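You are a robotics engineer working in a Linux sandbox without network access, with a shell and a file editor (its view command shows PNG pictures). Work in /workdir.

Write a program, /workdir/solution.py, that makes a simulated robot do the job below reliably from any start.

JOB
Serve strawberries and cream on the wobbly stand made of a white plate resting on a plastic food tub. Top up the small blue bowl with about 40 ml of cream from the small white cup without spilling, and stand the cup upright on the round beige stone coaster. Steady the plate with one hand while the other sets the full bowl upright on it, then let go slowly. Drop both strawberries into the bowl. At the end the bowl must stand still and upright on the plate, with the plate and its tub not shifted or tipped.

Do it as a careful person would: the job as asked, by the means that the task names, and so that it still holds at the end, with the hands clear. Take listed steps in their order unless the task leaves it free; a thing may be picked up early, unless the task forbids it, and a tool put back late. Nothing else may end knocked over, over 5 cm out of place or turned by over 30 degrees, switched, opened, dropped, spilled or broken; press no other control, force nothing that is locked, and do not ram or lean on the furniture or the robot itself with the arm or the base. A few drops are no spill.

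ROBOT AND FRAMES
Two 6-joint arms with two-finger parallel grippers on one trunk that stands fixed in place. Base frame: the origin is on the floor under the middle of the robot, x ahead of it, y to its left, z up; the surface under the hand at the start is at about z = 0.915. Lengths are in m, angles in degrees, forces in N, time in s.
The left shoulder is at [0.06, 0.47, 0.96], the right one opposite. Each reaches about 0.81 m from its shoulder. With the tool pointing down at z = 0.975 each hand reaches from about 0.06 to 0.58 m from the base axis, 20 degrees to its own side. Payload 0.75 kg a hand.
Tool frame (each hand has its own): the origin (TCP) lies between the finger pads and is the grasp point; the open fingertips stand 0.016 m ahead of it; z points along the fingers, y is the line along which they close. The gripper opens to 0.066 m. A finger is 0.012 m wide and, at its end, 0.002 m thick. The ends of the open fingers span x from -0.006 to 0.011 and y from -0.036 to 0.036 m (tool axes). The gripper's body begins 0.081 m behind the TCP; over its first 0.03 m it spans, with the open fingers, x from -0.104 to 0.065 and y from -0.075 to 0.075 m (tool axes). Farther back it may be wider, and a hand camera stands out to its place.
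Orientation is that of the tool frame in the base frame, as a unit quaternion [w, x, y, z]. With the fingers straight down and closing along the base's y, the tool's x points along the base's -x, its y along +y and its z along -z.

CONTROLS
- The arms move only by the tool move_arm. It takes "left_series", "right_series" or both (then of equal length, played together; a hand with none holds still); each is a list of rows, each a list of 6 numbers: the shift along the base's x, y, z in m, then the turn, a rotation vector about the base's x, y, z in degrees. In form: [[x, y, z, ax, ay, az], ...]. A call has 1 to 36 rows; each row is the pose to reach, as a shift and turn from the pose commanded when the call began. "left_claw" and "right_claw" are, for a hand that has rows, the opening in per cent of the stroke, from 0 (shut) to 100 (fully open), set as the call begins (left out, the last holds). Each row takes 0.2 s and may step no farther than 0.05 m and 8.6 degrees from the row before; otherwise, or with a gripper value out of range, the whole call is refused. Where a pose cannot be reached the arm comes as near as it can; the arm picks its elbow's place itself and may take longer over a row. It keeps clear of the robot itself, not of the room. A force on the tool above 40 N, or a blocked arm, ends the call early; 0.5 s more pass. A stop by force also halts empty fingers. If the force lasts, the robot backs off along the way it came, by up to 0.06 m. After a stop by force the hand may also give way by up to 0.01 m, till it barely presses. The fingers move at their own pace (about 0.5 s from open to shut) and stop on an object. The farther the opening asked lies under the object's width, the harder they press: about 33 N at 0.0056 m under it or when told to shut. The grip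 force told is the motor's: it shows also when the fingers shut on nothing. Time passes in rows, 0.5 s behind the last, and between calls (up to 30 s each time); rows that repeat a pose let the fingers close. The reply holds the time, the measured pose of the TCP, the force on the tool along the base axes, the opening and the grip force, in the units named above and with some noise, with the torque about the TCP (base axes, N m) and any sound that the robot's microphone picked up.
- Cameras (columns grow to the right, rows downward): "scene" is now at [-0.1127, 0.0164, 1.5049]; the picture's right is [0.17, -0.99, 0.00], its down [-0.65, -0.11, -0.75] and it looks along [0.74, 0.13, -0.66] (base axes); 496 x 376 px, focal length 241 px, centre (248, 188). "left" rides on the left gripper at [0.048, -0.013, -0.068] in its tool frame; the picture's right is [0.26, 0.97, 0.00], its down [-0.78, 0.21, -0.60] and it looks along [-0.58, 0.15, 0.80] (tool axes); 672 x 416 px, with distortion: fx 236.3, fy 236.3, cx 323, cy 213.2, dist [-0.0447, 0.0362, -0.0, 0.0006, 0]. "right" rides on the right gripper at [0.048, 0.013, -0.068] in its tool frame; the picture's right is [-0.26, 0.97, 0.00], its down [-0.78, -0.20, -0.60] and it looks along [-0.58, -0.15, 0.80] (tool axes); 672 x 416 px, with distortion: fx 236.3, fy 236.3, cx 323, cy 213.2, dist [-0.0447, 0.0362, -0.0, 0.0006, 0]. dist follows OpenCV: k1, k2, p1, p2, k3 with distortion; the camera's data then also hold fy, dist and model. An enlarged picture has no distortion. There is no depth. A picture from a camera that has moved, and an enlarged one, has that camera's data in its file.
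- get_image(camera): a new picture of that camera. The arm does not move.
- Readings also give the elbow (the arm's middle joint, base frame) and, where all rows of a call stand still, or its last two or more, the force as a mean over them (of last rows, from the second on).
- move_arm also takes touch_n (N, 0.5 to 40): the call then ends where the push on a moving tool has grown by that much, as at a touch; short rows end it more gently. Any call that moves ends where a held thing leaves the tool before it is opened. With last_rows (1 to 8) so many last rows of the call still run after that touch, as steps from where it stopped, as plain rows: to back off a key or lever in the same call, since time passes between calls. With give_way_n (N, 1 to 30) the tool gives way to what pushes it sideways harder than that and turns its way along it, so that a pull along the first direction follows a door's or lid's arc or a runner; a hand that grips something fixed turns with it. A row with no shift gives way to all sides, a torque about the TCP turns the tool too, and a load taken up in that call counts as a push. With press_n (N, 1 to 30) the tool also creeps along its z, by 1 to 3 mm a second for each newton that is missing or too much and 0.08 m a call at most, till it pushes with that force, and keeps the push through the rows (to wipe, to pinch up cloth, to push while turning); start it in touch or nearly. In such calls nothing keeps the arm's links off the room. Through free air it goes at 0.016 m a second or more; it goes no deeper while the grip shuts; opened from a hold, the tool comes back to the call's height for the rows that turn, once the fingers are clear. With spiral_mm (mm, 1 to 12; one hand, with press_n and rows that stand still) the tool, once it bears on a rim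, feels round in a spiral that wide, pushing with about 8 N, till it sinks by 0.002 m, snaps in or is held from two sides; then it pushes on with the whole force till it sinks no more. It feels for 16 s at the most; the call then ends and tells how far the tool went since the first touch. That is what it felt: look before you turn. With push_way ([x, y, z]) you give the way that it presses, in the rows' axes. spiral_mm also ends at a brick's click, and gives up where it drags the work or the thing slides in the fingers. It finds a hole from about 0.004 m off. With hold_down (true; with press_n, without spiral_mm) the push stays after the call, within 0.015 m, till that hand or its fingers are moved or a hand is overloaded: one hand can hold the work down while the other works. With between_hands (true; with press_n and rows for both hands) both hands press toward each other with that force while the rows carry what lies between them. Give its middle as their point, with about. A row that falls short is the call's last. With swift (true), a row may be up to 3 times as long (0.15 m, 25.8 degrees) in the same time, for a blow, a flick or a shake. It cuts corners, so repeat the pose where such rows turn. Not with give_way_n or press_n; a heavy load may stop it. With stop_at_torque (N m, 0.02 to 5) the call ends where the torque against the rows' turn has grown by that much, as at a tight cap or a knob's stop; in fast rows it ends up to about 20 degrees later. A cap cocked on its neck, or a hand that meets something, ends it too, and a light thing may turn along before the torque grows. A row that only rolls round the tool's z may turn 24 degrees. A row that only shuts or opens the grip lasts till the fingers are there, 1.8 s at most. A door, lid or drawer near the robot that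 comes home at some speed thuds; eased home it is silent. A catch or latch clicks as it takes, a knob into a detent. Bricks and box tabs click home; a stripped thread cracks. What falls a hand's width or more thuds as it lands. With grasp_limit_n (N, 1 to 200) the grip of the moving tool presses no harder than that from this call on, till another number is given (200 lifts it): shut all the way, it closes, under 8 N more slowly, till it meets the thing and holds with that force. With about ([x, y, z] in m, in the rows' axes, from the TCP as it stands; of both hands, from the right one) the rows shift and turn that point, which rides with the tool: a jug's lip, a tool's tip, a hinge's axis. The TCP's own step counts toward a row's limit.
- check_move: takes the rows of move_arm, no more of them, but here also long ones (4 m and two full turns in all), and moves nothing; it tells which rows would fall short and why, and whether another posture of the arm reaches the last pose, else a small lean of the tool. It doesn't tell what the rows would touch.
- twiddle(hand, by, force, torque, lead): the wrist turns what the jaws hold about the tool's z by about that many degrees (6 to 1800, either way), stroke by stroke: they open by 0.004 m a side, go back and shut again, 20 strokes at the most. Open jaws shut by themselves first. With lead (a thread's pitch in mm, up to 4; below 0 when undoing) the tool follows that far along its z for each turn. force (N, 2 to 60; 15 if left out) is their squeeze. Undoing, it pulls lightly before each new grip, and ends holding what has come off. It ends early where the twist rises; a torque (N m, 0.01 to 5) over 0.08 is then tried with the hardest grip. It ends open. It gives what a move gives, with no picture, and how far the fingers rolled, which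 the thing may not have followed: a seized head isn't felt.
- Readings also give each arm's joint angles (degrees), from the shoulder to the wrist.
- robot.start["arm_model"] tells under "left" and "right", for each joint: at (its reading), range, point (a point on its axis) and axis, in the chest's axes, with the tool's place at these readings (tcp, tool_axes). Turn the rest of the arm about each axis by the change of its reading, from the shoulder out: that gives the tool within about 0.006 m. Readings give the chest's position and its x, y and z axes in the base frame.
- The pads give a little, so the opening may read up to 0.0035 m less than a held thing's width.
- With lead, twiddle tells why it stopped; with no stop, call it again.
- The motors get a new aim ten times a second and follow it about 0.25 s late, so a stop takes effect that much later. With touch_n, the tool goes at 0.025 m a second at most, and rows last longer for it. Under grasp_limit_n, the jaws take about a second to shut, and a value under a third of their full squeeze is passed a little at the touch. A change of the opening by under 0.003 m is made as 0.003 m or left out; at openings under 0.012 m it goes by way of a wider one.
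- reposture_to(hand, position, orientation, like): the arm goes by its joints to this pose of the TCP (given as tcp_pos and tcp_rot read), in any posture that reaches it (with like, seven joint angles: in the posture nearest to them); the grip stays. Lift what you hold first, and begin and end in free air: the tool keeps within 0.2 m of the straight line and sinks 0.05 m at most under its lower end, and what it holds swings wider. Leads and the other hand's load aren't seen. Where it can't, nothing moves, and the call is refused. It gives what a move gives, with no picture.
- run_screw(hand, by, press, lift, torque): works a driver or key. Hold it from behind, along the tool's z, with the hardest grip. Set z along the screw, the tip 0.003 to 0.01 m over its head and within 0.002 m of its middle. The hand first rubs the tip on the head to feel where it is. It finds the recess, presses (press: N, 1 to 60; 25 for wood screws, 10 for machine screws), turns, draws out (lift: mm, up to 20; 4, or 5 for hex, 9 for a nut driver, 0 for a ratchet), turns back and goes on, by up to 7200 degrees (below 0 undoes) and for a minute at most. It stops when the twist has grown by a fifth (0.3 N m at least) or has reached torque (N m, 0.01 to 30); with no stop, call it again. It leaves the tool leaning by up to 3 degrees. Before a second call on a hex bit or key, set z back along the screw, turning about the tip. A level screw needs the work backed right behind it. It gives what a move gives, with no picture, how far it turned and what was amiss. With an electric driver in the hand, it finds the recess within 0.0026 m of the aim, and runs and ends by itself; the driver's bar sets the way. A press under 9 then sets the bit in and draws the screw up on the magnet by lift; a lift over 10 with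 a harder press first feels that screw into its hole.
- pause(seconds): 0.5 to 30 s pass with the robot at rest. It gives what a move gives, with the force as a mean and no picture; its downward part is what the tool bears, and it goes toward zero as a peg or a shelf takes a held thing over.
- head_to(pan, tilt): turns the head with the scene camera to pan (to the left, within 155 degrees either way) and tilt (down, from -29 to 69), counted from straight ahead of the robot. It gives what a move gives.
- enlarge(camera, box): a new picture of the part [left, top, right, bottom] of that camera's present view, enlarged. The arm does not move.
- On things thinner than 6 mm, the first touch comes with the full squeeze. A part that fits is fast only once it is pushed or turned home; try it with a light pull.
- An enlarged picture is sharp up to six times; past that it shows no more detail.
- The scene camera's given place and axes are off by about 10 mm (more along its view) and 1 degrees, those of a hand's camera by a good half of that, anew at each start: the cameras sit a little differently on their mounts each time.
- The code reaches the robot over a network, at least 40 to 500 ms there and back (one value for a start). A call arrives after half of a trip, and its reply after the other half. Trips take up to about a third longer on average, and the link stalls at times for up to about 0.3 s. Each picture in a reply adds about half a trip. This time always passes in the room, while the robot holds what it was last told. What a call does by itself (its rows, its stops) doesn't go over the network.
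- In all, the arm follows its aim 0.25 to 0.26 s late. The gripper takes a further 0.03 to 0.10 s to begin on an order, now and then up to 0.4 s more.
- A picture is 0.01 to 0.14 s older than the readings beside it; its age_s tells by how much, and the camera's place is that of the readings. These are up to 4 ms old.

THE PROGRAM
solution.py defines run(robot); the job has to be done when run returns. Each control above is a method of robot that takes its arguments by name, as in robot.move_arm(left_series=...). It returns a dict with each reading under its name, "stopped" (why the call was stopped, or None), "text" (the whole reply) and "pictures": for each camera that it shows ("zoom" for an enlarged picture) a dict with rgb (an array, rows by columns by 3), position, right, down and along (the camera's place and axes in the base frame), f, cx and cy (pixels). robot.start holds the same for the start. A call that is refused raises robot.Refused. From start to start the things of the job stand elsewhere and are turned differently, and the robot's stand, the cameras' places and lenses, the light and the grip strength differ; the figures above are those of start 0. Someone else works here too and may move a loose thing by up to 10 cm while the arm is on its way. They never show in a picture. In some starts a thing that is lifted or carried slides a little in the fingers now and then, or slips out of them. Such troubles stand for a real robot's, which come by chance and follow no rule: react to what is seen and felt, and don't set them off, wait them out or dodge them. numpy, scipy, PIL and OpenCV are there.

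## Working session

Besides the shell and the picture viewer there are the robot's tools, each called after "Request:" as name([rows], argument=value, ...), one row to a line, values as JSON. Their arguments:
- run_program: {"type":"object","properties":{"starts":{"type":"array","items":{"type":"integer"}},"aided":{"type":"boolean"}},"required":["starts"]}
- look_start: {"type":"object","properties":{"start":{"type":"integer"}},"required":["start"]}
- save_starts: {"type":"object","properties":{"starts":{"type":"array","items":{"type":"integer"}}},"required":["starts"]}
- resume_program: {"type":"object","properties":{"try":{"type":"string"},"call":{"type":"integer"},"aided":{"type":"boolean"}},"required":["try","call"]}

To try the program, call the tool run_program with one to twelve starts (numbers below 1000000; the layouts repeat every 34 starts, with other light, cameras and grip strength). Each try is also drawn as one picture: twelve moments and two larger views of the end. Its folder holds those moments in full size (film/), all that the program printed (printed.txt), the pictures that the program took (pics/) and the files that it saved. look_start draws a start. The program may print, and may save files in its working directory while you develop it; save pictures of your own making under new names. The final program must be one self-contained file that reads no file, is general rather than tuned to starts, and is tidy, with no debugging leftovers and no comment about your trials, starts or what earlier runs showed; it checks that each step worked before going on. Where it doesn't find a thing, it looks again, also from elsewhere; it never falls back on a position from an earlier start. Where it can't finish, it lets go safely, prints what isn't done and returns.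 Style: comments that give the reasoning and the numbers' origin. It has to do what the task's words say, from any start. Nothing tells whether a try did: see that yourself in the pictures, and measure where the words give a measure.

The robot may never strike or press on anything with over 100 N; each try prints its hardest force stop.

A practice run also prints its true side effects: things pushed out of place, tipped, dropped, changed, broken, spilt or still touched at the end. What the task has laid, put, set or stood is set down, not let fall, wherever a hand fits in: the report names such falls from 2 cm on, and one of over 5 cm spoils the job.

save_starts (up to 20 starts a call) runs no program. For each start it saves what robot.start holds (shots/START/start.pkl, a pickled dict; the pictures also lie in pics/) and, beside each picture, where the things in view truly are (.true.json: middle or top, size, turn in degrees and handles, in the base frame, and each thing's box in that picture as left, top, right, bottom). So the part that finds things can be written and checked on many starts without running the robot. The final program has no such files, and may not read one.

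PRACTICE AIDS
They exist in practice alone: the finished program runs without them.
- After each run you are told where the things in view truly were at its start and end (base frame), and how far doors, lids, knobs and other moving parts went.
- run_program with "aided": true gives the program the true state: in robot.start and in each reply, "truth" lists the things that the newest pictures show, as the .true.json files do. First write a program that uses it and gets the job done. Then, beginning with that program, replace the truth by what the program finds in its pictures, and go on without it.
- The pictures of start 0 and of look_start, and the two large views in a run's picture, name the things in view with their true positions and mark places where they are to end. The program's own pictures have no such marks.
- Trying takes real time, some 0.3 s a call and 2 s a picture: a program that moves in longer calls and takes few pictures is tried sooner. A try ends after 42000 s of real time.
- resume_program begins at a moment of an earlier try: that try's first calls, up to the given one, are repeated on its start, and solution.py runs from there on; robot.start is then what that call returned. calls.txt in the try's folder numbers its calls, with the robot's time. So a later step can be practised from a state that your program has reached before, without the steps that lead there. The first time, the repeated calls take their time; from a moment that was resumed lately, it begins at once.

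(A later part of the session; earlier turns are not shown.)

```bash
cd /workdir && cat dev/p5_job.py
```

```text
# --------------------------------------------------------------------- job

AZIMUTHS = rad(np.arange(-180, 180, 7.5))
CUP_GRIP = 0.033  # TCP above the cup's foot: the pads then lie on its belly
OFF_MIDDLE = 0.011  # the cup may go this far from the coaster's middle, which leaves 16 mm to its edge
RIM_OPENING = 0.024  # leaves 10 mm on either side of the bowl's wall
BERRY_OPENING = 0.052
PORTION = 40e-6  # cubic metres of cream
BERRY_VOLUME = 19e-6  # measured by the cream that one displaces
STEEPEST = rad(84)  # the cup is as good as empty at this tilt
# Folded in front of the shoulder and turned outward, an arm leaves the head's view free.
TUCKED = {"left": rad([20, -37, 106, 0, 111, 0]), "right": rad([-20, -37, 106, 0, 111, 0])}
HOVER = 0.045  # a load arrives this far over its place, well above the plate's rim
DETOUR = 2.5  # the merit that an extra step must gain: about what a room of 0.5 costs
TOO_TIGHT = -4.0  # the merit of a room of 0.35, which is about 10 mm to the television
ATTEMPTS = 6


def way_in(tcp, rot, distances):
    """Poses on the straight way along the fingers to a pose, on a new last axis."""
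    return tcp[..., None, :] - np.array(distances)[:, None] * rot[..., None, :, Z], rot[..., None, :, :]


def rate(arm, poses, hand, obstacles):
    """Merit of each option: by the least room over its poses, and a little by its wrist's twist."""
    joints = inverse(arm.shoulder, *poses)
    merits = np.full(joints.shape[:-2], -100.0)
    reached = np.all((joints > Q_LOW) & (joints < Q_HIGH), (-2, -1))
    twist = np.sum(joints[reached][..., [3, 5]] ** 2, -1).max(-1)
    merits[reached] = merit(rooms(arm.shoulder, joints[reached], hand, obstacles).min(-2)) - 0.03 * twist
    return merits


def around(spot, distance):
    """A spot, and six more at a distance round it; each with a small cost for being off."""
    offsets = np.vstack([np.zeros(3), heading(np.arange(6) * np.pi / 3)])
    return spot + distance * offsets, 0.3 * np.linalg.norm(offsets, axis=1)


def lattice(step, lifts):
    """Offsets of up to three steps along x and y, at each of some heights."""
    return np.stack(np.meshgrid(*[np.arange(-3, 4) * step] * 2, lifts), -1).reshape(-1, 3)


def tilt_that_keeps(amount, depth_at_lip):
    """The cup's tilt at which this much cream stands in it, that deep over its lip."""
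    tilts = np.linspace(STEEPEST, rad(1), 84)[:, None]
    heights = np.linspace(*CUP_INSIDE[[0, -1], 1], 48)
    radii = inner_radius(CUP_INSIDE, heights)
    # Of each slice of the cup, the cream fills the part beyond a chord.
    chords = np.clip((CUP.rim - ((CUP.height - heights) * np.cos(tilts) + depth_at_lip) / np.sin(tilts)) / radii, -1, 1)
    areas = radii ** 2 * (np.arccos(chords) - chords * np.sqrt(1 - chords ** 2))
    return np.interp(amount, areas.mean(1) * np.ptp(heights), tilts[:, 0])


# The ways to pour: toward an azimuth, with the fingers pointing by a twist beside
# that, and with the lip aside of the bowl's middle, where its mouth is hardly shorter.
POURS = np.stack(np.meshgrid(AZIMUTHS, rad(10) * np.arange(-3, 4), 0.008 * np.arange(-2, 3)), -1).reshape(-1, 3)


def cup_grip(cup, pitch):
    return Load(cup, -UP * CUP_GRIP @ aim(0, pitch), aim(0, pitch).T)


def pouring_pose(load, bowl_foot, pour, tilt):
    """The cup's lip just past the bowl's middle, its lowest point 7 mm over the rim."""
    azimuth, twist, aside = np.moveaxis(pour, -1, 0)
    axes = turn(Z, azimuth) @ turn(Y, tilt)
    hanging = np.max([(CUP.height - z) * np.cos(tilt) + (r - CUP.top_radius) * np.sin(tilt) for r, z in CUP.profile], 0)
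    lip = (bowl_foot + 0.003 * heading(azimuth) + axes[..., Y] * aside[..., None]
           + UP * (BOWL.height + 0.007 + hanging)[..., None])
    return load.tool_pose(lip - apply(axes, [CUP.top_radius, 0, CUP.height]), axes @ turn(Z, twist))


def rim_pinch(bowl, pitch, side, depth):
    """The bowl pinched by its left (side 1) or right wall, the fingertips this deep under the rim."""
    rot = turn(X, -side * BOWL_FLARE) @ aim(0, pitch)
    height = BOWL.height - depth + 0.010  # the tips end 10 mm under the pads' middle
    tcp = np.array([0, side * (inner_radius(BOWL_INSIDE, height) + BOWL_WALL / 2), height]) - rot @ PAD
    return Load(bowl, -tcp @ rot, rot.T)


class Job:
    """The steps of the job. Each goes on from whatever state it finds, so it can be repeated."""

    def __init__(self, robot):
        self.robot = robot
        self.left, self.right = self.arms = Arm(robot, "left"), Arm(robot, "right")
        self.head = Head(robot, self.arms)
        self.scene = Scene(self.head, self.arms)
        self.random = np.random.default_rng(0)
        self.troubles = 0  # in the present step
        self.first_level = self.level = None  # of the cream in the bowl
        self.to_keep = None  # the cream that is to stay in the cup
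        self.poured = False  # since the level was last read
        self.steadying = False

    # Choosing, finding and recovering

    def pick(self, merits):
        """Index of the best option; after a trouble, chance picks among the good ones."""
        if merits.max() < merit(np.array([0.1])):
            raise Trouble("there is no room for the hand")
        merits = merits + self.random.normal(0, 0.08 * self.troubles, merits.shape)
        return np.unravel_index(merits.argmax(), merits.shape)

    def travel(self, arm, tcp, rot):
        """Keep well above the counter on the way, since things on it may be moved meanwhile."""
        leeway = 0.005 + arm.uncertainty(arm.tcp) / 2
        arm.travel(tcp, rot, self.scene.obstacles(arm, leeway=leeway, over_counter=0.055))

    def tuck(self, arm):
        if np.abs(arm.joints - TUCKED[arm.side]).max() > rad(10):
            self.travel(arm, *forward(arm.shoulder, TUCKED[arm.side])[1:])

    def withdraw(self, arm):
        if arm.way_out:
            tcp, rot = arm.way_out
            arm.line(tcp + UP * (arm.load.slid if arm.load else 0), rot, CLOSE)
            arm.way_out = None

    def overlook(self, arm, item):
        """Look at an item from afar and, as far as the arm's reach allows, from above."""
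        pitches, distances = rad([60, 70, 80, 95]), np.array([0.22, 0.28, 0.34, 0.4])[:, None, None]
        rots = aim(AZIMUTHS[:, None], pitches)
        tcps = item.top - distances[..., None] * (rots @ arm.stated.axes[Z])
        merits = rate(arm, way_in(tcps, rots, [0]), arm.hand(STROKE), self.scene.obstacles(arm, leeway=0.03))
        choice = self.pick(merits + pitches - 3 * distances)
        arm.grip(STROKE)
        self.travel(arm, tcps[choice], rots[choice[1:]])
        if not arm.camera:
            arm.calibrate()
        self.scene.review(item.foot)
        return self.scene.sight(arm, item)

    def glance(self, arm, item):
        """A further look from so close that little of the item may show; the move can do without it."""
        with contextlib.suppress(Trouble):
            self.scene.sight(arm, item)

    def introduce(self, arm):
        """Before a hand goes near anything, find it on the map by the biggest thing there."""
        if not arm.camera or arm.uncertainty(arm.tcp) > 0.03:
            self.overlook(arm, self.scene.plate)

    def find(self, *items):
        """Make sure of where things are: with the head, or else with the cameras of free hands."""
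        scene = self.scene
        for item in items:
            if self.is_held(item):
                continue
            if not item.sure:
                scene.locate(item)
            for arm in (self.right, self.left):
                if not item.sure and scene.plate.sure and self.is_free(arm):
                    self.overlook(arm, scene.plate)
                    foot = scene.seek(arm, item)
                    self.tuck(arm)
                    if foot is not None:
                        item.foot, item.sure = foot, True
            if not item.sure:
                raise Trouble(f"the {item.name} is nowhere to be seen")

    def look_into(self, vessel, read):
        """What `read` makes of a picture of the vessel: the head's, or else a free hand's from above."""
        view = self.scene.portrait(vessel)
        result = view and read(view)
        if not result:
            arm = self.left if self.right.load else self.right
            self.introduce(arm)
            result = read(self.overlook(arm, vessel))
            self.tuck(arm)
        return result

    def is_held(self, item):
        return any(arm.holds(item) for arm in self.arms)

    def is_free(self, arm):
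        return not arm.load and not (arm is self.left and self.steadying)

    def stand_aside(self, arm, item, leeway):
        """Hold the load, near where it is now, so that the arm does not hide an item from the head."""
        spots = arm.tcp + lattice(0.05, COUNTER + np.array([0.09, 0.15, 0.21]) - arm.load_pose()[0][Z])
        spots = spots[spots[:, X] > min(arm.tcp[X], self.scene.plate.foot[X] - 0.1) - 0.001, None]  # over the counter
        swings = rad(np.arange(-75, 76, 15))
        rots = turn(Z, swings) @ arm.rot
        poses = way_in(spots, rots, [0])
        merits = rate(arm, poses, arm.hand(), self.scene.obstacles(arm, leeway=0.01, over_counter=0.055))
        merits += 0.3 * np.maximum(rate(arm, poses, arm.hand(), [self.head.sightline(item, leeway)]), -10)
        spot, swing = self.pick(merits - 3 * np.linalg.norm(spots - arm.tcp, axis=-1) - 0.3 * np.abs(swings))
        self.travel(arm, spots[spot, 0], rots[swing])

    def take_stock(self):
        """After a trouble: back out the way the hands came, clear the head's view and look anew."""
        for arm in self.arms:
            if arm.load:
                arm.await_fingers()
                with contextlib.suppress(Trouble):
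                    arm.check_load()
            if self.is_free(arm) and arm.way_out:
                arm.grip(arm.approach_opening)
            if arm.load or self.is_free(arm):
                self.withdraw(arm)
            if arm.load and not arm.load.firm:
                self.put_aside(arm)
            # The more often a step has failed, the less the hand's place on the map is trusted.
            arm.doubt = arm.doubt + DRIFT + (self.troubles - 1) * FIRST_DOUBT / 8
        for arm in self.arms:
            if self.is_free(arm):
                self.tuck(arm)
            elif arm.load:
                self.stand_aside(arm, arm.landmark if arm.landmark in self.scene.standing() else self.scene.plate, 0.06)
        for item in self.scene.items():
            self.scene.locate(item)

    def attempt(self, step):
        for self.troubles in range(ATTEMPTS):
            try:
                if self.troubles:
                    self.take_stock()
                step()
                return True
            except (Trouble, self.robot.Refused) as trouble:
                print(f"Trouble: {trouble}.")
            except (ArithmeticError, LookupError, TypeError, ValueError, AttributeError, cv2.error) as error:
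                # An odd picture or reading must not end the job with a full vessel in the hand.
                print(f"Trouble: {error!r}.")
        return False

    # Taking and setting down

    def approach(self, arm, item, tcp, rot, opening, distances):
        """Come in along the fingers, with a look at the item from each distance."""
        stops = way_in(tcp, rot, distances)[0]
        arm.grip(opening)
        self.travel(arm, stops[0], rot)
        self.scene.review(item.foot)
        self.scene.sight(arm, item)
        arm.way_out, arm.approach_opening = (stops[0], rot), opening
        for stop in stops[1:]:
            arm.reach(stop, rot, CLOSE, 0.003)
            self.scene.sight(arm, item)
        if np.linalg.norm(arm.tcp - stops[-1]) > 0.002:
            arm.reach(stops[-1], rot, CLOSE, 0.0015)
            self.scene.sight(arm, item)
        arm.reach(tcp, rot, CLOSE, 0.0015)

    def vantage(self, arm, item, tcp, rot):
        """A place near a pose from which the hand's camera sees much of an item past the load."""
        spots = tcp + lattice(0.04, [0, 0.04, 0.08])
        shares = np.array([self.scene.prospect(arm, item, spot, rot) for spot in spots])
        merits = rate(arm, way_in(spots, rot, [0]), arm.hand(), self.scene.obstacles(arm, leeway=0.008))
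        return spots[self.pick(merits - 8 * np.maximum(0.6 - shares, 0) - 5 * np.linalg.norm(spots - tcp, axis=1))]

    def carry_to(self, arm, item, tcp, rot, firm=False):
        """Bring the load to a pose over an item, and look at that; first from aside, if the load hides too much."""
        scene, stops = self.scene, [tcp]
        # Less than 0.08 m of an outline is too easily mistaken.
        if arm.missed is item or scene.prospect(arm, item, tcp, rot) * 2 * np.pi * item.shape.radius < 0.08:
            stops.insert(0, self.vantage(arm, item, tcp, rot))
        for k, stop in enumerate(stops):
            self.travel(arm, stop, rot)
            arm.way_out = stop, rot
            scene.review(item.foot)
            arm.check_load(firm)
            scene.sight(arm, item, may_hide=k > 0)

    def rate_places(self, arm, load, spots, opening, bearer):
        """Merit of bringing the load down on each spot, turned to each azimuth, and drawing back."""
        tcps, rots = way_in(*load.tool_pose(spots[:, None], turn(Z, AZIMUTHS)), [0, 0, 0.03, 0.06])
        tcps[..., 0, Z] += HOVER
        return rate(arm, (tcps, rots), arm.hand(opening), self.scene.obstacles(arm, bearer or load.item))

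    def free_spots(self, arm):
        """Places on the counter with room for the load. In line with the plate there is counter for sure."""
        spots = self.scene.plate.foot * [1, 1, 0] + [(x, y, COUNTER) for x in (-0.06, -0.02, 0.02, 0.06, 0.12)
                                                    for y in np.arange(-0.24, 0.37, 0.04)]
        room = [obstacle(spots[:, None], arm.load.ball()[3:])[:, 0] for obstacle in self.scene.obstacles(arm)[1:]]
        return spots[np.min(room, 0) > 1.5]

    def set_down(self, arm, bearer, spots, costs):
        """Stand the load on the best of some spots, on a bearer or on the counter; let go and draw back."""
        load, opening = arm.load, arm.approach_opening
        foot, axes = arm.load_pose()
        swings = np.abs(bearing(heading(AZIMUTHS - bearing(axes[:, X]))))
        merits = self.rate_places(arm, load, spots, opening, bearer) - costs[:, None] + costs.min()
        spot, azimuth = self.pick(merits if load.firm else merits - 2 * swings)  # a loose load is swung least
        spot, axes = spots[spot], turn(Z, AZIMUTHS[azimuth])
        hover = load.tool_pose(spot + UP * HOVER, axes)
        if bearer:
            self.carry_to(arm, bearer, *hover)
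        elif np.linalg.norm(foot - spot) > HOVER + 0.015 or swings[azimuth] > rad(12):
            self.travel(arm, *hover)
            arm.check_load()
        arm.way_out = hover
        arm.reach(*load.tool_pose(spot + UP * (0.022 + load.doubt), axes), CLOSE)
        arm.check_load()
< truncated lines 300-438 >
...        barred = takes.max() < TOO_TIGHT and apart(scene.cup.foot, scene.bowl.foot) < 0.13
            if self.rate_pours(grip, scene.bowl.foot).max() > TOO_TIGHT and not barred:
                return
            if arm.load:
                self.put_cup_on_coaster()
            self.take_bowl(COUNTER)
        spots, straight = self.free_spots(arm), POURS[np.all(POURS[:, 1:] == 0, 1)]
        merits = self.rate_pours(cup_grip(scene.cup, rad(45)), spots[:, None, None], straight).max(1)
        crowding = sum(np.maximum(0.15 - apart(spots, item.foot), 0) for item in (scene.cup, scene.coaster))
        self.set_down(arm, None, spots, 5 * apart(spots, arm.load_pose()[0]) + 50 * crowding - merits)
        self.tuck(arm)
        self.find(scene.bowl)

    def top_up_bowl(self):
        arm, scene = self.right, self.scene
        self.find(scene.plate, scene.coaster, scene.bowl)
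        if self.to_keep is None:
            self.find(scene.cup)
            self.first_level = self.level = self.read_level(scene.bowl, BOWL_INSIDE)
            self.to_keep = volume(CUP_INSIDE, CUP_INSIDE[0, 1], self.read_level(scene.cup, CUP_INSIDE)) - PORTION
        while self.needs_cream():
            if not self.poured:
                if self.to_keep < -PORTION / 2:
                    raise Trouble("the cup has run out of cream")
                self.make_room_to_pour()
                self.take_cup()
                self.pour(self.missing())
            if arm.load:
                self.stand_aside(arm, scene.bowl, 0.01)
            self.level = self.read_level(scene.bowl, BOWL_INSIDE)
            self.to_keep -= self.missing()
            self.poured = False
        print(f"Poured {(PORTION - self.missing()) * 1e6:.0f} ml of cream.")

    def stand_cup(self):
        arm, cup, coaster = self.right, self.scene.cup, self.scene.coaster
        within = COASTER.radius - CUP.profile[0, 0] - 0.005
        if not coaster.bears(cup.foot, within):
            self.take_cup()
            self.put_cup_on_coaster()
        self.tuck(arm)
        self.find(cup)
        self.scene.review(coaster.foot)
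        if not coaster.bears(cup.foot, within):
            raise Trouble("the cup does not stand on the coaster")

    # The plate and the bowl

    def choose_plate_pinch(self):
        """The fingers lie flat on the flange, the camera above it; they may come in slantwise."""
        arm, plate = self.left, self.scene.plate
        slants = rad([0, -15, 15, -30, 30])
        rots = turn(Z, AZIMUTHS[:, None]) @ turn(Y, FLANGE_SLOPE) @ turn(Z, slants) @ aim(0, 0, -np.pi / 2)
        tcps = plate.foot + UP * 0.0168 - 0.086 * heading(AZIMUTHS[:, None]) - rots @ PAD
        choice = self.pick(rate(arm, way_in(tcps, rots, [0, 0.025, 0.05]), arm.hand(0.04),
                                self.scene.obstacles(arm, plate)) - slants ** 2)
        return tcps[choice], rots[choice]

    def steady_plate(self):
        arm, scene = self.left, self.scene
        self.introduce(arm)
        tcp, rot = self.choose_plate_pinch()
        arm.grip(0.04)
        # From the level of the rim its outline is a thin line, so the first looks are from above.
        above = tcp - 0.07 * rot[:, Z] + UP * 0.08
        self.travel(arm, above, rot)
        scene.review(tcp)
        scene.sight(arm, scene.plate)
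        arm.way_out, arm.approach_opening = (above, rot), 0.04
        for distance, height in ((0.05, 0.035), (0.045, 0), (0.028, 0)):
            arm.reach(tcp - distance * rot[:, Z] + UP * height, rot, CLOSE)
            scene.sight(arm, scene.plate)
        arm.way_out = tcp - 0.045 * rot[:, Z], rot
        arm.grip(0.022)
        for speed in (CLOSE, CREEP):
            arm.reach(tcp, rot, speed, 0.001)
            self.glance(arm, scene.plate)
        arm.reach(tcp, rot, CREEP, 0.0008)
        # A light squeeze lets the plate lie as it does, rather than as the pads do.
        arm.clasp(limit=6, seconds=2.4)
        if not 0.002 < arm.opening < 0.009:  # the flange is 4 mm thick
            raise Trouble("the fingers did not close on the plate")
        self.steadying = True

    def release_plate(self):
        arm = self.left
        if self.steadying:
            self.steadying = False
            arm.let_go(0.022)
            arm.line(*arm.way_out, CREEP)
            arm.way_out = arm.tcp + UP * 0.07, arm.rot
            self.withdraw(arm)

    def clear_of_plate(self):
        """Where the bowl can rise past the plate's rim."""
        bowl, plate = self.scene.bowl, self.scene.plate
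        missing = (PLATE.radius + BOWL.radius + 0.025 - apart(bowl.foot, plate.foot)) * (bowl.foot[Z] < plate.foot[Z])
        return bowl.foot + max(missing, 0) * heading(bearing(bowl.foot - plate.foot))

    def choose_bowl_grasp(self):
        arm, scene, options = self.right, self.scene, []
        depth = np.clip(BOWL.height - self.level - 0.004, 0.014, 0.021)  # the tips stay out of the cream
        hand, obstacles = arm.hand(RIM_OPENING), scene.obstacles(arm, scene.bowl)
        raised = self.clear_of_plate() + UP * np.array([0.01, 0.11])[:, None]
        for side in (-1, 1):
            for pitch in rad([50, 60, 70, 80, 90]):
                load = rim_pinch(scene.bowl, pitch, side, depth)
                take = rate(arm, way_in(*load.tool_pose(scene.bowl.foot, turn(Z, AZIMUTHS)), [0, 0.04, 0.08]),
                            hand, obstacles)
                take += rate(arm, load.tool_pose(raised, turn(Z, AZIMUTHS[:, None])), hand, obstacles) / 2
                put = self.rate_places(arm, load, scene.plate.seat[None], RIM_OPENING, scene.plate)
                options.append((take.max() + put.max(), take, load))
        _, take, load = max(options, key=lambda option: option[0])
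        return AZIMUTHS[self.pick(take)], load

    def take_bowl(self, goal_height):
        arm, bowl = self.right, self.scene.bowl
        if arm.load:
            return
        self.find(bowl)
        self.introduce(arm)
        azimuth, load = self.choose_bowl_grasp()
        axes, clear = turn(Z, azimuth), self.clear_of_plate()
        self.approach(arm, bowl, *load.tool_pose(bowl.foot, axes), RIM_OPENING, [0.08, 0.05, 0.025])
        arm.clasp(limit=200, seconds=1.2)
        if not LEAST_OPENING[bowl.name] < arm.opening < 0.009:
            raise Trouble("the fingers did not close on the bowl's wall")
        arm.hold(bowl, azimuth)
        foot, arm.load.origin = arm.load.origin, clear
        arm.way_out = arm.load.tool_pose(clear + UP * 0.010, axes)
        arm.reach(*arm.load.tool_pose(foot + UP * 0.008, axes), CREEP, 0.003)
        arm.check_load(firm=True)
        arm.reach(*arm.load.tool_pose(clear + UP * 0.010, axes), CLOSE, 0.004)
        arm.way_out = arm.load.tool_pose(np.append(clear[:2], goal_height + HOVER), axes)
        self.withdraw(arm)
        arm.check_load(firm=True)

    def serve_bowl(self):
        scene = self.scene
        plate, bowl = scene.plate, scene.bowl
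        within = 0.015  # then it stands in the plate's well, and over the tub
        if not plate.bears(bowl.foot, within):
            self.find(plate)
            if not self.steadying:
                self.steady_plate()
            self.take_bowl(plate.seat[Z])
            self.set_down(self.right, plate, plate.seat[None], np.zeros(1))
        self.tuck(self.right)
        self.release_plate()
        self.find(bowl)
        if not plate.bears(bowl.foot, within):
            raise Trouble("the bowl does not stand in the middle of the plate")

    # The strawberries

    def berry_grasps(self, arm, berry):
        """Merits and poses of the ways to take a strawberry where it is widest."""
        pitches = rad([45, 52, 60, 70, 80, 90])
        rots = aim(AZIMUTHS[:, None], pitches)
        tcps = berry.foot + UP * 0.014 - rots @ PAD
        merits = rate(arm, way_in(tcps, rots, [0, 0.045, 0.09]), arm.hand(BERRY_OPENING),
                      self.scene.obstacles(arm, berry))
        return merits - 0.5 * (pitches - rad(70)) ** 2, tcps, rots

    def take_berry(self, arm, berry):
        if arm.load:
            return
        self.find(berry)
        self.introduce(arm)
        merits, tcps, rots = self.berry_grasps(arm, berry)
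        choice = self.pick(merits)
        self.approach(arm, berry, tcps[choice], rots[choice], BERRY_OPENING, [0.09, 0.045])
        arm.clasp(limit=3, seconds=2.4)  # soft food keeps a dent from 7 N on
        if not 0.018 < arm.opening < 0.042:
            raise Trouble("the fingers did not close on the strawberry")
        arm.hold(berry, 0.0)
        self.withdraw(arm)
        arm.check_load()

    def drops(self, arm):
        """Merits and poses with the pads in the bowl's mouth: the lower and the more central, the better."""
        bowl = self.scene.bowl
        spots, costs = around(bowl.top, 0.012)
        pitches, lifts = rad([16, 25, 35, 50, 65]), np.array([0, 0.01, 0.02])
        rots = aim(AZIMUTHS[:, None], pitches)
        # Flatter fingers must stay higher to clear the near rim.
        heights = lifts[:, None, None] + np.maximum(0.024 - 0.028 * np.tan(pitches), 0.002)
        tcps = spots[:, None, None, None] + UP * heights[..., None] - rots @ PAD
        poses = tcps[..., None, :] + UP * [[0], [HOVER]], rots[..., None, :, :]
        merits = rate(arm, poses, arm.hand(0.045), self.scene.obstacles(arm, bowl))
        return merits - costs[:, None, None, None] - 30 * heights, tcps, rots

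    def drop_berry(self, arm):
        scene = self.scene
        merits, tcps, rots = self.drops(arm)
        choice = self.pick(merits)
        tcp, rot = tcps[choice], rots[choice[2:]]
        self.travel(arm, tcp + UP * HOVER, rot)
        arm.way_out = tcp + UP * HOVER, rot
        for height in (0.02, 0):
            scene.sight(arm, scene.bowl)
            arm.reach(tcp + UP * height, rot, CLOSE, 0.003)
        arm.check_load()
        arm.load.item.shape, arm.load = FALLEN_BERRY, None
        arm.grip(0.045, limit=3)
        self.withdraw(arm)
        self.tuck(arm)

    def bring_berry(self, berry):
        """The strawberries lie on the left. Where that hand can't reach the bowl, it passes them to the right."""
        server, helper = self.arms
        if self.drops(server)[0].max() < self.drops(helper)[0].max() - DETOUR:
            server, helper = helper, server
        if not (server.load or helper.load):
            self.find(berry)
            if self.berry_grasps(server, berry)[0].max() < self.berry_grasps(helper, berry)[0].max() - DETOUR:
                self.tuck(server)
                self.take_berry(helper, berry)
        if helper.load:
            spots = self.free_spots(helper)
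            # With 0.09 m of free counter round it, the other hand can take it and won't mistake it.
            crowding = sum(np.maximum(0.09 + item.shape.radius - apart(spots, item.foot), 0)
                           for item in self.scene.standing() if item is not self.scene.bowl)
            self.set_down(helper, None, spots, 5 * apart(spots, server.shoulder) + 30 * crowding)
        self.tuck(helper)
        self.take_berry(server, berry)
        self.drop_berry(server)

    def add_berry(self):
        bowl, outside = self.scene.bowl, self.scene.berries
        berry, before = outside[0], BERRIES - len(outside)

        def has_arrived():
            # A strawberry can sink out of sight, but then the cream has risen.
            portrait = self.scene.portrait(bowl)
            level = portrait and cream_level(portrait, bowl.foot, BOWL_INSIDE)
            if level and volume(BOWL_INSIDE, self.level, level) > (before + 0.5) * BERRY_VOLUME:
                return True
            return self.look_into(bowl, lambda view: count_berries(view, bowl.foot) > before)

        self.find(bowl)
        # One that is neither held nor on the map may have slipped from the fingers over the bowl.
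        if berry.foot is not None or self.is_held(berry) or not has_arrived():
            self.bring_berry(berry)
            if not has_arrived():
                raise Trouble("the strawberry does not show in the bowl")
        outside.remove(berry)

    # Beginning and ending

    def survey(self):
        """Draw each hand straight back to its shoulder, which needs no map; turn it aside, and look."""
        for arm in self.arms:
            arm.sync()
            start, goal = arm.joints, TUCKED[arm.side]
            folded = np.array([start[0], *goal[1:5], start[5]])
            arm.follow(lambda t: start + (folded - start) * t[:, None], FREE)
            arm.follow(lambda t: folded + (goal - folded) * t[:, None], FREE)
        for item in self.scene.items():
            self.scene.locate(item)
        self.scene.find_television()
        self.find(*self.scene.items())
        self.scene.berries.sort(key=lambda berry: apart(berry.foot, self.scene.plate.foot))

    def inspect(self):
        """With the hands clear, see that all still holds; redo what does not."""
        scene = self.scene
        was = scene.plate.foot
        for arm in self.arms:
            self.tuck(arm)
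        scene.plate.sure = scene.bowl.sure = scene.cup.sure = False
        self.find(scene.plate, scene.bowl, scene.cup)
        if apart(scene.plate.foot, was) > MOVED:
            print(f"The plate has shifted by {apart(scene.plate.foot, was) * 1000:.0f} mm.")
        self.stand_cup()
        self.serve_bowl()
        self.tuck(self.left)

    def clear_away(self):
        """Stand whatever is held on a free part of the counter, and take the hands away."""
        self.release_plate()
        for arm in self.arms:
            if arm.load:
                self.withdraw(arm)
                self.put_aside(arm)
            self.tuck(arm)

    def give_up(self):
        """Clear away. Failing that, lower a load straight down till it bears on something, and let go there."""
        self.attempt(self.clear_away)
        for arm in self.arms:
            if arm.load:
                with contextlib.suppress(Trouble, self.robot.Refused):
                    arm.load.doubt = max(arm.load_pose()[0][Z] - COUNTER, 0)
                    self.touch_down(arm, arm.tcp - UP * arm.load.doubt, arm.rot)
                    arm.let_go(arm.approach_opening)
                    arm.line(arm.tcp - 0.07 * arm.rot[:, Z], arm.rot, CREEP)


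def run(robot):
    job = Job(robot)
    steps = [(job.survey, "finding the things"),
             (job.top_up_bowl, "topping up the bowl"),
             (job.stand_cup, "standing the cup on the coaster"),
             (job.serve_bowl, "setting the bowl on the plate"),
             (job.add_berry, "dropping the first strawberry in"),
             (job.add_berry, "dropping the second strawberry in"),
             (job.inspect, "checking the result")]
    for k, (step, _) in enumerate(steps):
        if not job.attempt(step):
            job.give_up()
            print("Not done:", ", ".join(name for _, name in steps[k:]) + ".")
            return
    print("The strawberries and cream are served.")
```

```bash
cd /workdir && sed -n 298,442p dev/p5_job.py
```

```text
        arm.reach(*load.tool_pose(spot + UP * (0.022 + load.doubt), axes), CLOSE)
        arm.check_load()
        if bearer:
            self.glance(arm, bearer)
        arm.reach(*load.tool_pose(spot + UP * (0.008 + load.doubt), axes), CLOSE)
        if load.item.shape in (CUP, BOWL):
            self.touch_down(arm, *load.tool_pose(spot, axes))
        else:
            arm.reach(*load.tool_pose(spot + UP * 0.001, axes), CREEP)  # fruit is too soft to press down
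        load.item.foot = np.append(arm.load_pose()[0][:2], spot[Z])
        arm.way_out = arm.tcp - 0.07 * arm.rot[:, Z], arm.rot
        arm.let_go(opening)
        if load.item.shape is CUP:
            # The open fingers clear its belly by only 3 mm a side, so they leave it by sight.
            self.glance(arm, load.item)
        arm.line(arm.tcp - 0.025 * arm.rot[:, Z], arm.rot, CREEP, learn=False)
        self.withdraw(arm)

    def put_aside(self, arm):
        """Stand the load where it came from, or on a free spot that is nearer."""
        spots = np.vstack([arm.load.origin, self.free_spots(arm)])
        self.set_down(arm, None, spots, 15 * apart(spots, arm.load_pose()[0]))

    @staticmethod
    def touch_down(arm, tcp, rot):
        """Lower by small steps till the hand stops following: friction hides the force of a touch."""
        for height in np.arange(0.004 + arm.load.doubt, -0.016, -0.002):
            arm.line(tcp + UP * height, rot, CREEP, learn=False)
            # Friction alone can hold the hand back by 4 mm, so a touch that comes early must be plainer.
            if arm.tcp[Z] - tcp[Z] - height > (0.0035 if height < 0.001 else 0.0065):
                return
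        raise Trouble(f"the {arm.load.item.name} finds no support")

    # The cup

    def steepest(self):
        """The tilt to pour at. In the time given, the cream drains till it stands 3 mm over the lip."""
        return tilt_that_keeps(self.to_keep, 0.003)

    def rate_pours(self, load, bowl_foot, pours=POURS):
        poses = pouring_pose(load, bowl_foot, pours[:, None], np.linspace(0, self.steepest(), 5))
        merits = rate(self.right, poses, self.right.hand(2 * CUP.radius), self.scene.obstacles(self.right))
        return merits - pours ** 2 @ [0, 2, 2000]

    def rate_coaster(self, load):
        spots, costs = around(self.scene.coaster.seat, OFF_MIDDLE)
        return np.max(self.rate_places(self.right, load, spots, STROKE, self.scene.coaster) - costs[:, None])

    def cup_grasps(self):
        """The best pitch to hold the cup at, and the merit of taking it from each azimuth.

        The cup keeps its pitch in the hand, so that must suit taking, pouring and setting down;
        where one of the last two is too tight, it costs an extra step instead.
        """
        arm, scene, options = self.right, self.scene, []
        for pitch in rad([33, 36, 39, 42, 46, 50, 55, 62]):
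            load = cup_grip(scene.cup, pitch)
            takes = rate(arm, way_in(*load.tool_pose(scene.cup.foot, turn(Z, AZIMUTHS)), [0, 0.04, 0.09]),
                         arm.hand(STROKE), scene.obstacles(arm, scene.cup))
            pour = self.rate_pours(load, scene.bowl.foot).max() if self.needs_cream() else 0
            options.append((takes.max() + max(pour, TOO_TIGHT) + max(self.rate_coaster(load), TOO_TIGHT), pitch, takes))
        return max(options, key=lambda option: option[0])[1:]

    def take_cup(self):
        arm, cup = self.right, self.scene.cup
        if arm.load:
            return
        self.find(cup)
        self.introduce(arm)
        pitch, merits = self.cup_grasps()
        azimuth = AZIMUTHS[self.pick(merits)]
        self.approach(arm, cup, cup.foot + UP * CUP_GRIP, aim(azimuth, pitch), STROKE, [0.09, 0.055, 0.03])
        arm.clasp(limit=30, seconds=1.6)
        if not 0.050 < arm.opening < 0.063:
            raise Trouble("the fingers did not close on the cup")
        arm.hold(cup, azimuth)
        arm.way_out = arm.load.tool_pose(arm.load.origin + UP * HOVER, turn(Z, azimuth))
        self.withdraw(arm)
        arm.check_load(firm=True)

    def put_cup_on_coaster(self):
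        """Where the cup had to be taken at a pitch that does not suit the coaster, change the grip on the way."""
        arm, coaster = self.right, self.scene.coaster
        self.find(coaster)
        if self.rate_coaster(arm.load) < TOO_TIGHT:
            spots = self.free_spots(arm)
            self.set_down(arm, None, spots, 5 * apart(spots, arm.load_pose()[0]))
            self.tuck(arm)
            self.take_cup()
        self.set_down(arm, coaster, *around(coaster.seat, OFF_MIDDLE))

    def read_level(self, item, inside):
        level = self.look_into(item, lambda view: cream_level(view, item.foot, inside))
        if level is None:
            raise Trouble(f"the cream's level in the {item.name} does not show")
        return level

    def pour(self, amount):
        """Pour in one brisk motion: a slow trickle would run back down the cup's wall."""
        arm, scene = self.right, self.scene
        steepest = self.steepest()
        ready = max(tilt_that_keeps(self.to_keep + amount, 0) - rad(14), 0.0)
        way = POURS[self.pick(self.rate_pours(arm.load, scene.bowl.foot))]

        def pose(tilt):
            return pouring_pose(arm.load, scene.bowl.foot + UP * arm.load.doubt, way, np.asarray(tilt))

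        def tip(start, end):
            arm.follow(lambda t: inverse(arm.shoulder, *pose(start + (end - start) * t)), CARRY)

        tcp, rot = pose(0.0)
        self.carry_to(arm, scene.bowl, tcp + UP * 0.025, rot, firm=True)
        arm.reach(*pose(0.0), CLOSE, 0.003)
        tip(0.0, ready)
        arm.check_load(firm=True)
        scene.sight(arm, scene.bowl, may_hide=True)
        arm.reach(*pose(ready), CLOSE)
        fractions = np.concatenate([eased(17), np.ones(5), 1 - eased(12)])
        arm.send(inverse(arm.shoulder, *pose(ready + (steepest - ready) * fractions)))
        self.poured = True
        arm.check_load()
        arm.reach(*pose(ready), CLOSE, 0.005)
        tip(ready, 0.0)
        self.withdraw(arm)

    def missing(self):
        return PORTION - volume(BOWL_INSIDE, self.first_level, self.level)

    def needs_cream(self):
        return self.missing() > 6e-6  # within 6 ml is "about" right, and so little could not be poured cleanly

    def make_room_to_pour(self):
        """Where the bowl stands too tight to pour into, or bars the way to the cup, move it to a freer spot."""
        arm, scene = self.right, self.scene
        if not arm.holds(scene.bowl):
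            grip, barred = arm.load, False
            if not grip:
                self.find(scene.cup)
                pitch, takes = self.cup_grasps()
                grip = cup_grip(scene.cup, pitch)
                barred = takes.max() < TOO_TIGHT and apart(scene.cup.foot, scene.bowl.foot) < 0.13
            if self.rate_pours(grip, scene.bowl.foot).max() > TOO_TIGHT and not barred:
                return
            if arm.load:
                self.put_cup_on_coaster()
```

```bash
cd /workdir && cat dev/p3_robot.py
```

```text
# ------------------------------------------------------------ arms and head

ROW = 0.2  # seconds
MOST_ROWS = 36
# Top speeds of the TCP in m/s; turns count by the way that they move the wrist.
FREE, CARRY, CLOSE, CREEP = 0.16, 0.07, 0.05, 0.015
PAD = np.array([0.0035, 0, 0.008])  # middle of the fingers' last 16 mm, in the tool frame
# The hand is some millimetres and 2 to 6 degrees from where it is read, mostly
# through the wrist; the map is off by as much as the head camera is.
FIRST_DOUBT = spread(0.015, 0.015, 0.006, *rad([1, 1, 1, 3, 3, 3]))
DRIFT = spread(0.002, 0.002, 0.002, *rad([0.4, 0.4, 0.4, 1.5, 1.5, 1.5]))  # with each long move
# The fingers are told to shut, so without their load they close to less than this.
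LEAST_OPENING = {"cup": 0.045, "bowl": 0.0007, "strawberry": 0.018}


def play(q):
    """How far its command must lead each joint before it moves down, or up, its range.

    Measured in free air; the shoulder's depends on how far it holds the hand out.
    """
    reach = apart(forward(np.zeros(3), q)[1], 0)
    return rad([[-0.13, -0.05 - 4.4 * reach, -0.85, -0.25, -0.4, -0.15],
                [0.13, 0.65 - 1.7 * reach, 0.1, 0.2, 0.2, 0.15]])


def close_up(robot, camera, whole, model, leeway):
    """An enlarged picture that holds the model's outline with leeway around it."""
    low, high = np.zeros(2), whole.size.astype(float)
    if model:
        _, points, pixels, _ = trace(whole, model)
        if len(points):
            border = leeway * whole.focal / np.median(whole.depth(points))
            low, high = np.clip([pixels.min(0) - border, pixels.max(0) + border], 0, whole.size)
    half = whole.size * np.clip(np.max((high - low) / whole.size), 1 / 6, 1) / 2  # sharp up to six times
    middle = np.clip((low + high) / 2, half, whole.size - half)
    box = np.clip([middle - half, middle + half], 0, whole.size)
    return View(robot.enlarge(camera=camera, box=box.ravel().tolist())["pictures"]["zoom"])


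class Load:
    """A thing in the fingers, with its foot and axes in the tool frame."""

    def __init__(self, item, foot, rot):
        self.item, self.foot, self.rot = item, foot, rot
        self.origin = item.foot  # where it can be put back
        self.first_depth, self.first_axis = self.depth, rot[:, Z]
        self.doubt = 0.0  # how far it may have slid down unseen

    @property
    def depth(self):
        """How far under its rim the fingers' middle reaches, and so how far it can slide."""
        return self.item.shape.height - (PAD - self.foot) @ self.rot[:, Z]

    @property
    def slid(self):
        return max(self.first_depth - self.depth, 0) + self.doubt

    @property
    def firm(self):
        """Whether it sits as it was taken, within twice what a grasp errs by."""
        return self.slid < 0.007 and self.first_axis @ self.rot[:, Z] > np.cos(rad(10))

    def displaced(self, change):
        """Its foot and axes, if the camera must be moved by this change about the pads to see it as before."""
        back = spin(-change[3:])
        return PAD + back @ (self.foot - PAD - change[:3]), back @ self.rot

    def tool_pose(self, foot, axes):
        """The pose of the tool that gives the thing this foot and these axes."""
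        rot = axes @ flip(self.rot)
        return foot - apply(rot, self.foot), rot

    def ball(self):
        shape = self.item.shape
        return np.append(self.foot + self.rot[:, Z] * shape.height / 2, shape.size)


class Arm:
    """Moves an arm smoothly and tracks where its hand is on the map.

    `error` is the shift of the shoulder on the map, then the offsets of the six
    joints from their readings. `doubt` is its covariance: moves widen it, and
    looks at a mapped thing narrow it.
    """

    def __init__(self, robot, side):
        self.robot, self.side, self.base = robot, side, SHOULDER[side]
        self.error, self.doubt = np.zeros(9), FIRST_DOUBT
        self.learnt = np.zeros((2, 6))  # what this arm's play differs by
        self.load = None
        self.landmark, self.looked_at = None, self.base  # the thing that was last looked for, and where
        self.missed = None  # the thing that the camera last failed to show
        self.way_out = None  # where the hand came from, while it is close to things
        self.approach_opening = STROKE  # how wide its fingers were then
        self.note(robot.start)
        self.sent = self.read
        # The camera in the tool frame: as stated, and as found by calibrate().
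        view = View(robot.start["pictures"][side])
        self.stated = view.placed((view.eye - self.tcp) @ self.rot, view.axes @ self.rot)
        self.camera = None

    def note(self, reply):
        w, x, y, z = reply[f"{self.side}_tcp_rot"]
        self.read = inverse(self.base, np.array(reply[f"{self.side}_tcp_pos"]),
                            Rotation.from_quat([x, y, z, w]).as_matrix())
        self.posture = reply[f"{self.side}_joint angles"]
        self.opening = reply[f"{self.side}_gripper_width"]

    def pose(self, error):
        return forward(self.base + error[..., :3], self.read + error[..., 3:])[1:]

    @property
    def shoulder(self):
        return self.base + self.error[:3]

    @property
    def joints(self):
        return self.read + self.error[3:]

    @property
    def tcp(self):
        return self.pose(self.error)[0]

    @property
    def rot(self):
        return self.pose(self.error)[1]

    def uncertainty(self, point):
        """How far off its place a mapped point may seem to lie, as seen from the hand."""
        tcp, rot = self.pose(self.error + np.linalg.cholesky(self.doubt).T)
        return np.linalg.norm(apply(flip(rot), point - tcp) - (point - self.tcp) @ self.rot)

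    def hand(self, opening=None):
        """The hand's balls: as it is now, or empty with the given opening."""
        if opening is not None:
            return hand_balls(self.side, opening)
        return np.vstack([self.hand(self.opening), self.load.ball()]) if self.load else self.hand(self.opening)

    def balls(self):
        return arm_balls(self.shoulder, self.joints, self.hand())

    def hold(self, item, azimuth):
        """Take over a mapped thing as the load; its x axis is to point to the azimuth."""
        self.load = Load(item, (item.foot - self.tcp) @ self.rot, self.rot.T @ turn(Z, azimuth))
        self.doubt = self.doubt + DRIFT / 2
        item.foot, item.sure = None, False

    def holds(self, item):
        return bool(self.load) and self.load.item is item

    def load_pose(self):
        return self.tcp + self.rot @ self.load.foot, self.rot @ self.load.rot

    # Moving

    def at_ease(self):
        """The command in the middle of the joints' play, where they neither push nor sag."""
        return self.read + (play(self.read) + self.learnt).mean(0)

    def sync(self):
        """Command the present pose anew, since rows count from a command that no reply tells."""
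        self.sent = self.at_ease()
        _, tcp, rot = forward(self.base, self.sent)
        x, y, z, w = Rotation.from_matrix(rot).as_quat()
        try:
            self.note(self.robot.reposture_to(hand=self.side, position=tcp.tolist(), orientation=[w, x, y, z],
                                              like=self.posture))
        except self.robot.Refused:
            self.sent = self.read

    def command(self, commands, **options):
        """Send joint commands as rows, with more rows between poses that are too far apart."""
        _, tcp, rot = forward(self.base, [self.sent, *commands])
        shifts, angles = gaps(tcp, rot)
        knots, steps = np.arange(len(tcp)), np.maximum(shifts / 0.045, angles / rad(8))
        at = np.concatenate([np.linspace(k, k + 1, int(step) + 2)[1:] for k, step in enumerate(steps)])
        commands = inverse(self.base, interp1d(knots, tcp, axis=0)(at),
                           Slerp(knots, Rotation.from_matrix(rot))(at).as_matrix())
        for first in range(0, len(commands), MOST_ROWS):
            part = commands[first:first + MOST_ROWS]
            _, tcp, rot = forward(self.base, [self.sent, *part])
            rows = np.hstack([tcp[1:] - tcp[0], np.degrees(spin_between(rot[0], rot[1:]))])
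            reply = self.robot.move_arm(**{f"{self.side}_series": rows.tolist()}, **options)
            self.sent = part[-1]
            self.note(reply)
            turned_off = gaps(*forward(self.base, [self.sent, self.read])[1:])[1]
            # Sag and play leave the hand only a few degrees off its command.
            if reply["stopped"] or "out of reach" in reply["text"] or turned_off > rad(12):
                self.sync()
                raise Trouble(f"the {self.side} arm stopped: {reply['stopped'] or 'it fell short of its aim'}")

    def send(self, joints, learn=True):
        """Pass through these joint angles, one a row, each command leading by the joint's play."""
        before, lead, commands = self.read, self.sent - self.read, []
        for target in joints - self.error[3:]:
            limits = play(target) + self.learnt
            # The lead changes sides within the first 0.15 degrees of a reversal.
            lead = np.clip(lead + (target - before) * (limits[1] - limits[0]) / rad(0.15), *limits)
            commands.append(target + lead)
            before = target
        tcp, rot = self.tcp, self.rot
        self.command(commands + commands[-1:])
        way = np.linalg.norm(self.tcp - tcp) / 0.3 + np.linalg.norm(spin_between(rot, self.rot)) / 2
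        self.doubt = self.doubt + DRIFT * way
        if learn:
            at_limit = np.isclose(limits, lead)
            surprise = np.clip(self.sent - self.read - lead, -rad(0.8), rad(0.8)) * at_limit.any(0)
            self.learnt = np.clip(self.learnt + surprise * np.where(at_limit, 0.7, 0.3), -rad(1.2), rad(1.2))
            self.learnt[1] = np.maximum(self.learnt[1], self.learnt[0] - 0.6 * np.ptp(play(self.read), axis=0))

    def follow(self, path, speed, learn=True):
        """Go along a path of joint angles, in calls that each start and end gently."""
        fractions = np.linspace(0, 1, 41)
        shifts, angles = gaps(*forward(self.shoulder, path(fractions))[1:])
        way = np.concatenate([[0], np.cumsum(np.maximum(shifts, 1.5 * HAND * angles) + 1e-9)])
        rows = np.pi / 2 * way[-1] / speed / ROW
        calls = int(rows / (MOST_ROWS - 5)) + 1
        for k in range(calls):
            done = (k + eased(int(rows / calls) + 2)) / calls
            self.send(path(np.interp(done * way[-1], way, fractions)), learn)

    def line(self, tcp, rot, speed, learn=True):
        start_tcp, start_rot = self.tcp, self.rot
        turning = spin_between(start_rot, rot)
        self.follow(lambda t: inverse(self.shoulder, start_tcp + (tcp - start_tcp) * t[:, None],
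                                      spin(turning * t[:, None]) @ start_rot), speed, learn)

    def reach(self, tcp, rot, speed, tolerance=0.002):
        """Go straight to a pose, and repeat for what friction has left undone."""
        for _ in range(4):
            if np.linalg.norm(self.tcp - tcp) < tolerance and np.linalg.norm(spin_between(self.rot, rot)) < rad(1):
                return
            self.line(tcp, rot, speed)
        if np.linalg.norm(self.tcp - tcp) > tolerance + 0.006:
            raise Trouble(f"the {self.side} hand does not get to its place")

    def travel(self, tcp, rot, obstacles):
        """Go round the obstacles to a pose; a vessel in the hand turns only about the vertical."""
        self.way_out = None
        if not (self.load and self.load.item.shape in (CUP, BOWL)):
            path = plan(self.shoulder, self.joints, inverse(self.shoulder, tcp, rot), rad([20, 20, 20, 15, 20, 10]),
                        lambda q: q, self.hand(), obstacles)
            return self.follow(path, 1.5 * CARRY if self.load else FREE)

        def joints_of(state):
            return inverse(self.shoulder, state[..., :3], turn(Z, state[..., 3]) @ rot)

        def swung_by(angle):
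            return plan(self.shoulder, np.append(self.tcp, -angle), np.append(tcp, 0), [0.05, 0.05, 0.04, 0.4],
                        joints_of, self.hand(), obstacles)

        swing = spin_between(self.rot, rot)[Z]
        try:
            path = swung_by(swing)
        except Trouble:
            path = swung_by(swing - np.copysign(2 * np.pi, swing))
        self.reach(*forward(self.shoulder, path(np.zeros(1))[0])[1:], CLOSE, 0.01)
        self.follow(path, CARRY)

    def grip(self, width, limit=200, seconds=0.6):
        self.command([self.at_ease()] * round(seconds / ROW), grasp_limit_n=limit,
                     **{f"{self.side}_claw": float(np.clip(100 * width / STROKE, 0, 100))})

    def await_fingers(self):
        """Stand still till the opening holds; under a low force limit the fingers only creep."""
        for _ in range(6):
            before = self.opening
            self.command([self.sent])
            if abs(self.opening - before) < 0.0005:
                return

    def clasp(self, limit, seconds):
        self.grip(0, limit, seconds)
        self.await_fingers()

    def let_go(self, width):
        """Ease the squeeze, then open in the smallest steps that the gripper makes."""
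        self.load = None
        for opening in (*np.arange(self.opening + 0.004, width - 0.003, 0.004)[:2], width):
            self.grip(opening, limit=3, seconds=0.8)

    # Seeing

    def look(self, model=None, leeway=0.0, at_load=False):
        """A picture placed on the map."""
        view = close_up(self.robot, self.side, self.mounted(self.camera, self.tcp, self.rot), model, leeway)
        # A picture tells the read pose with more digits than a reply does.
        rot = view.axes.T @ self.stated.axes
        self.read = inverse(self.base, view.eye - rot @ self.stated.eye, rot)
        return self.mounted(self.masked(view, at_load), self.tcp, self.rot)

    def masked(self, view, at_load=False):
        """The view in the tool frame, with the fingers and the load marked as hiding what is behind them."""
        view = view.placed(self.camera.eye, self.camera.axes)
        view.covered = np.zeros_like(view.covered)
        for sign in (-1, 1):
            view.cover(finger_hull(sign, self.opening), 0.001)
        if self.load and not at_load:
            view.cover(self.load.item.shape.surface(self.load.foot, self.load.rot), 0.002)
        return view

    def mounted(self, view, tcp, rot):
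        """The view, with its camera put where it is if the tool has this pose."""
        return view.placed(tcp + rot @ self.camera.eye, self.camera.axes @ rot.T)

    def fit_load(self, view, slide, swivel):
        """Fit the load's outline, taking it to have slid and swivelled by about this much."""
        load, shape = self.load, self.load.item.shape
        model = shape.at(load.foot, load.rot, held=True)
        # Between the flat pads it slides and swivels far more easily than it moves across them.
        return Fit(lambda x: view.moved(x, PAD), model, np.append(slide * load.rot[:, Z] * [1, 0, 1], [0, swivel, 0]),
                   spread(0.004, 0.0015, 0.004, *rad([2, 6, 2])), 0.01 * view.focal / view.depth(load.ball()[:3]),
                   shape.rough, tries=3)

    def track_load(self):
        """See how a vessel sits in the fingers; where it does not show as before, try all ways to slide."""
        load = self.load
        view = self.look(load.item.shape.at(*self.load_pose()), 0.03, at_load=True)
        view = view.placed(self.camera.eye, self.camera.axes)
        fit = self.fit_load(view, 0, 0)

        def far(fit):
            """From 0, for a fit that leaves the load where it was, to 1."""
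            return np.interp(np.linalg.norm(fit.mean * np.repeat([1, load.item.shape.size], 3)), [0.003, 0.01], [0, 1])

        def worth(fit):
            if Load(load.item, *load.displaced(fit.mean)).depth < -TIP / 2:
                return 0  # there it would be out of the fingers
            # Reflections in the glaze can score a sixth above the true outline, so a far one must do better.
            return fit.score / (1 + 0.2 * far(fit))

        if not fit.holds(0.88, 0.25) or fit.surprise > 5 or not worth(fit):
            fit = max([fit] + [self.fit_load(view, slide, swivel) for slide in np.arange(0, load.depth + TIP / 2, 0.01)
                               for swivel in rad([-30, -15, 0, 15, 30])], key=worth)
        if not fit.holds(0.65 + 0.1 * far(fit), 0.25) or not worth(fit):
            load.doubt = max(load.depth, 0) + TIP / 2
            return
        load.doubt = 0.0
        # The cup's faint outline tells its place less exactly than the grasp did, so only a plain change counts.
        if load.item.shape is BOWL or fit.prior.any() or fit.score > 1.15 * fit.score_unmoved:
            load.foot, load.rot = load.displaced(fit.mean)

    def check_load(self, firm=False):
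        """Make sure that the load is still held and, if asked for, that it has not slid far."""
        item = self.load.item
        if self.opening < LEAST_OPENING[item.name]:
            self.load = None
            if item.shape is BERRY:
                item.shape = FALLEN_BERRY
            raise Trouble(f"the {item.name} is not in the hand")
        if item.shape in (CUP, BOWL):
            self.track_load()
        if firm and not self.load.firm:
            raise Trouble(f"the {item.name} has slid in the fingers")

    def calibrate(self):
        """Find the camera's true place on the hand from the open fingertips."""
        model = finger_edges(self.opening)
        view = close_up(self.robot, self.side, self.stated, model, 0.02).placed(self.stated.eye, self.stated.axes)
        fit = Fit(lambda x: view.moved(x, view.eye), model, np.zeros(6), spread(*[0.006] * 3, *[rad(0.6)] * 3),
                  0.018 * view.focal / view.depth(np.zeros(3)), tries=8)
        if not fit.holds(0.75, 0.9):
            raise Trouble(f"the {self.side} camera does not show the fingertips clearly")
        self.camera = self.stated.moved(fit.mean, self.stated.eye)


class Head:
    """The scene camera; `error` is its shift and turn on the mount, in its own axes."""

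    def __init__(self, robot, arms):
        self.robot, self.arms = robot, arms
        self.error = np.zeros(6)
        self.angles = self.whole = None

    def turn_to(self, angles):
        if angles != self.angles:
            self.robot.head_to(pan=angles[0], tilt=angles[1])
            self.angles = angles
            self.whole = View(self.robot.get_image(camera="scene")["pictures"]["scene"])

    def corrected(self, view):
        return view.moved((self.error.reshape(2, 3) @ view.axes).ravel(), view.eye)

    def look(self, model=None, leeway=0.0):
        view = self.corrected(close_up(self.robot, "scene", self.corrected(self.whole), model, leeway))
        for arm in self.arms:
            view.cover_balls(*arm.balls())
        return view

    def sightline(self, item, leeway):
        """An obstacle in the place of the cone through which the head sees an item."""
        along = np.linspace(0.04, 0.7, 16)
        return ball_cluster(item.top + along[:, None] * (self.whole.eye - item.top),
                            (item.shape.radius + leeway) * (1 - along), 0.01)
```

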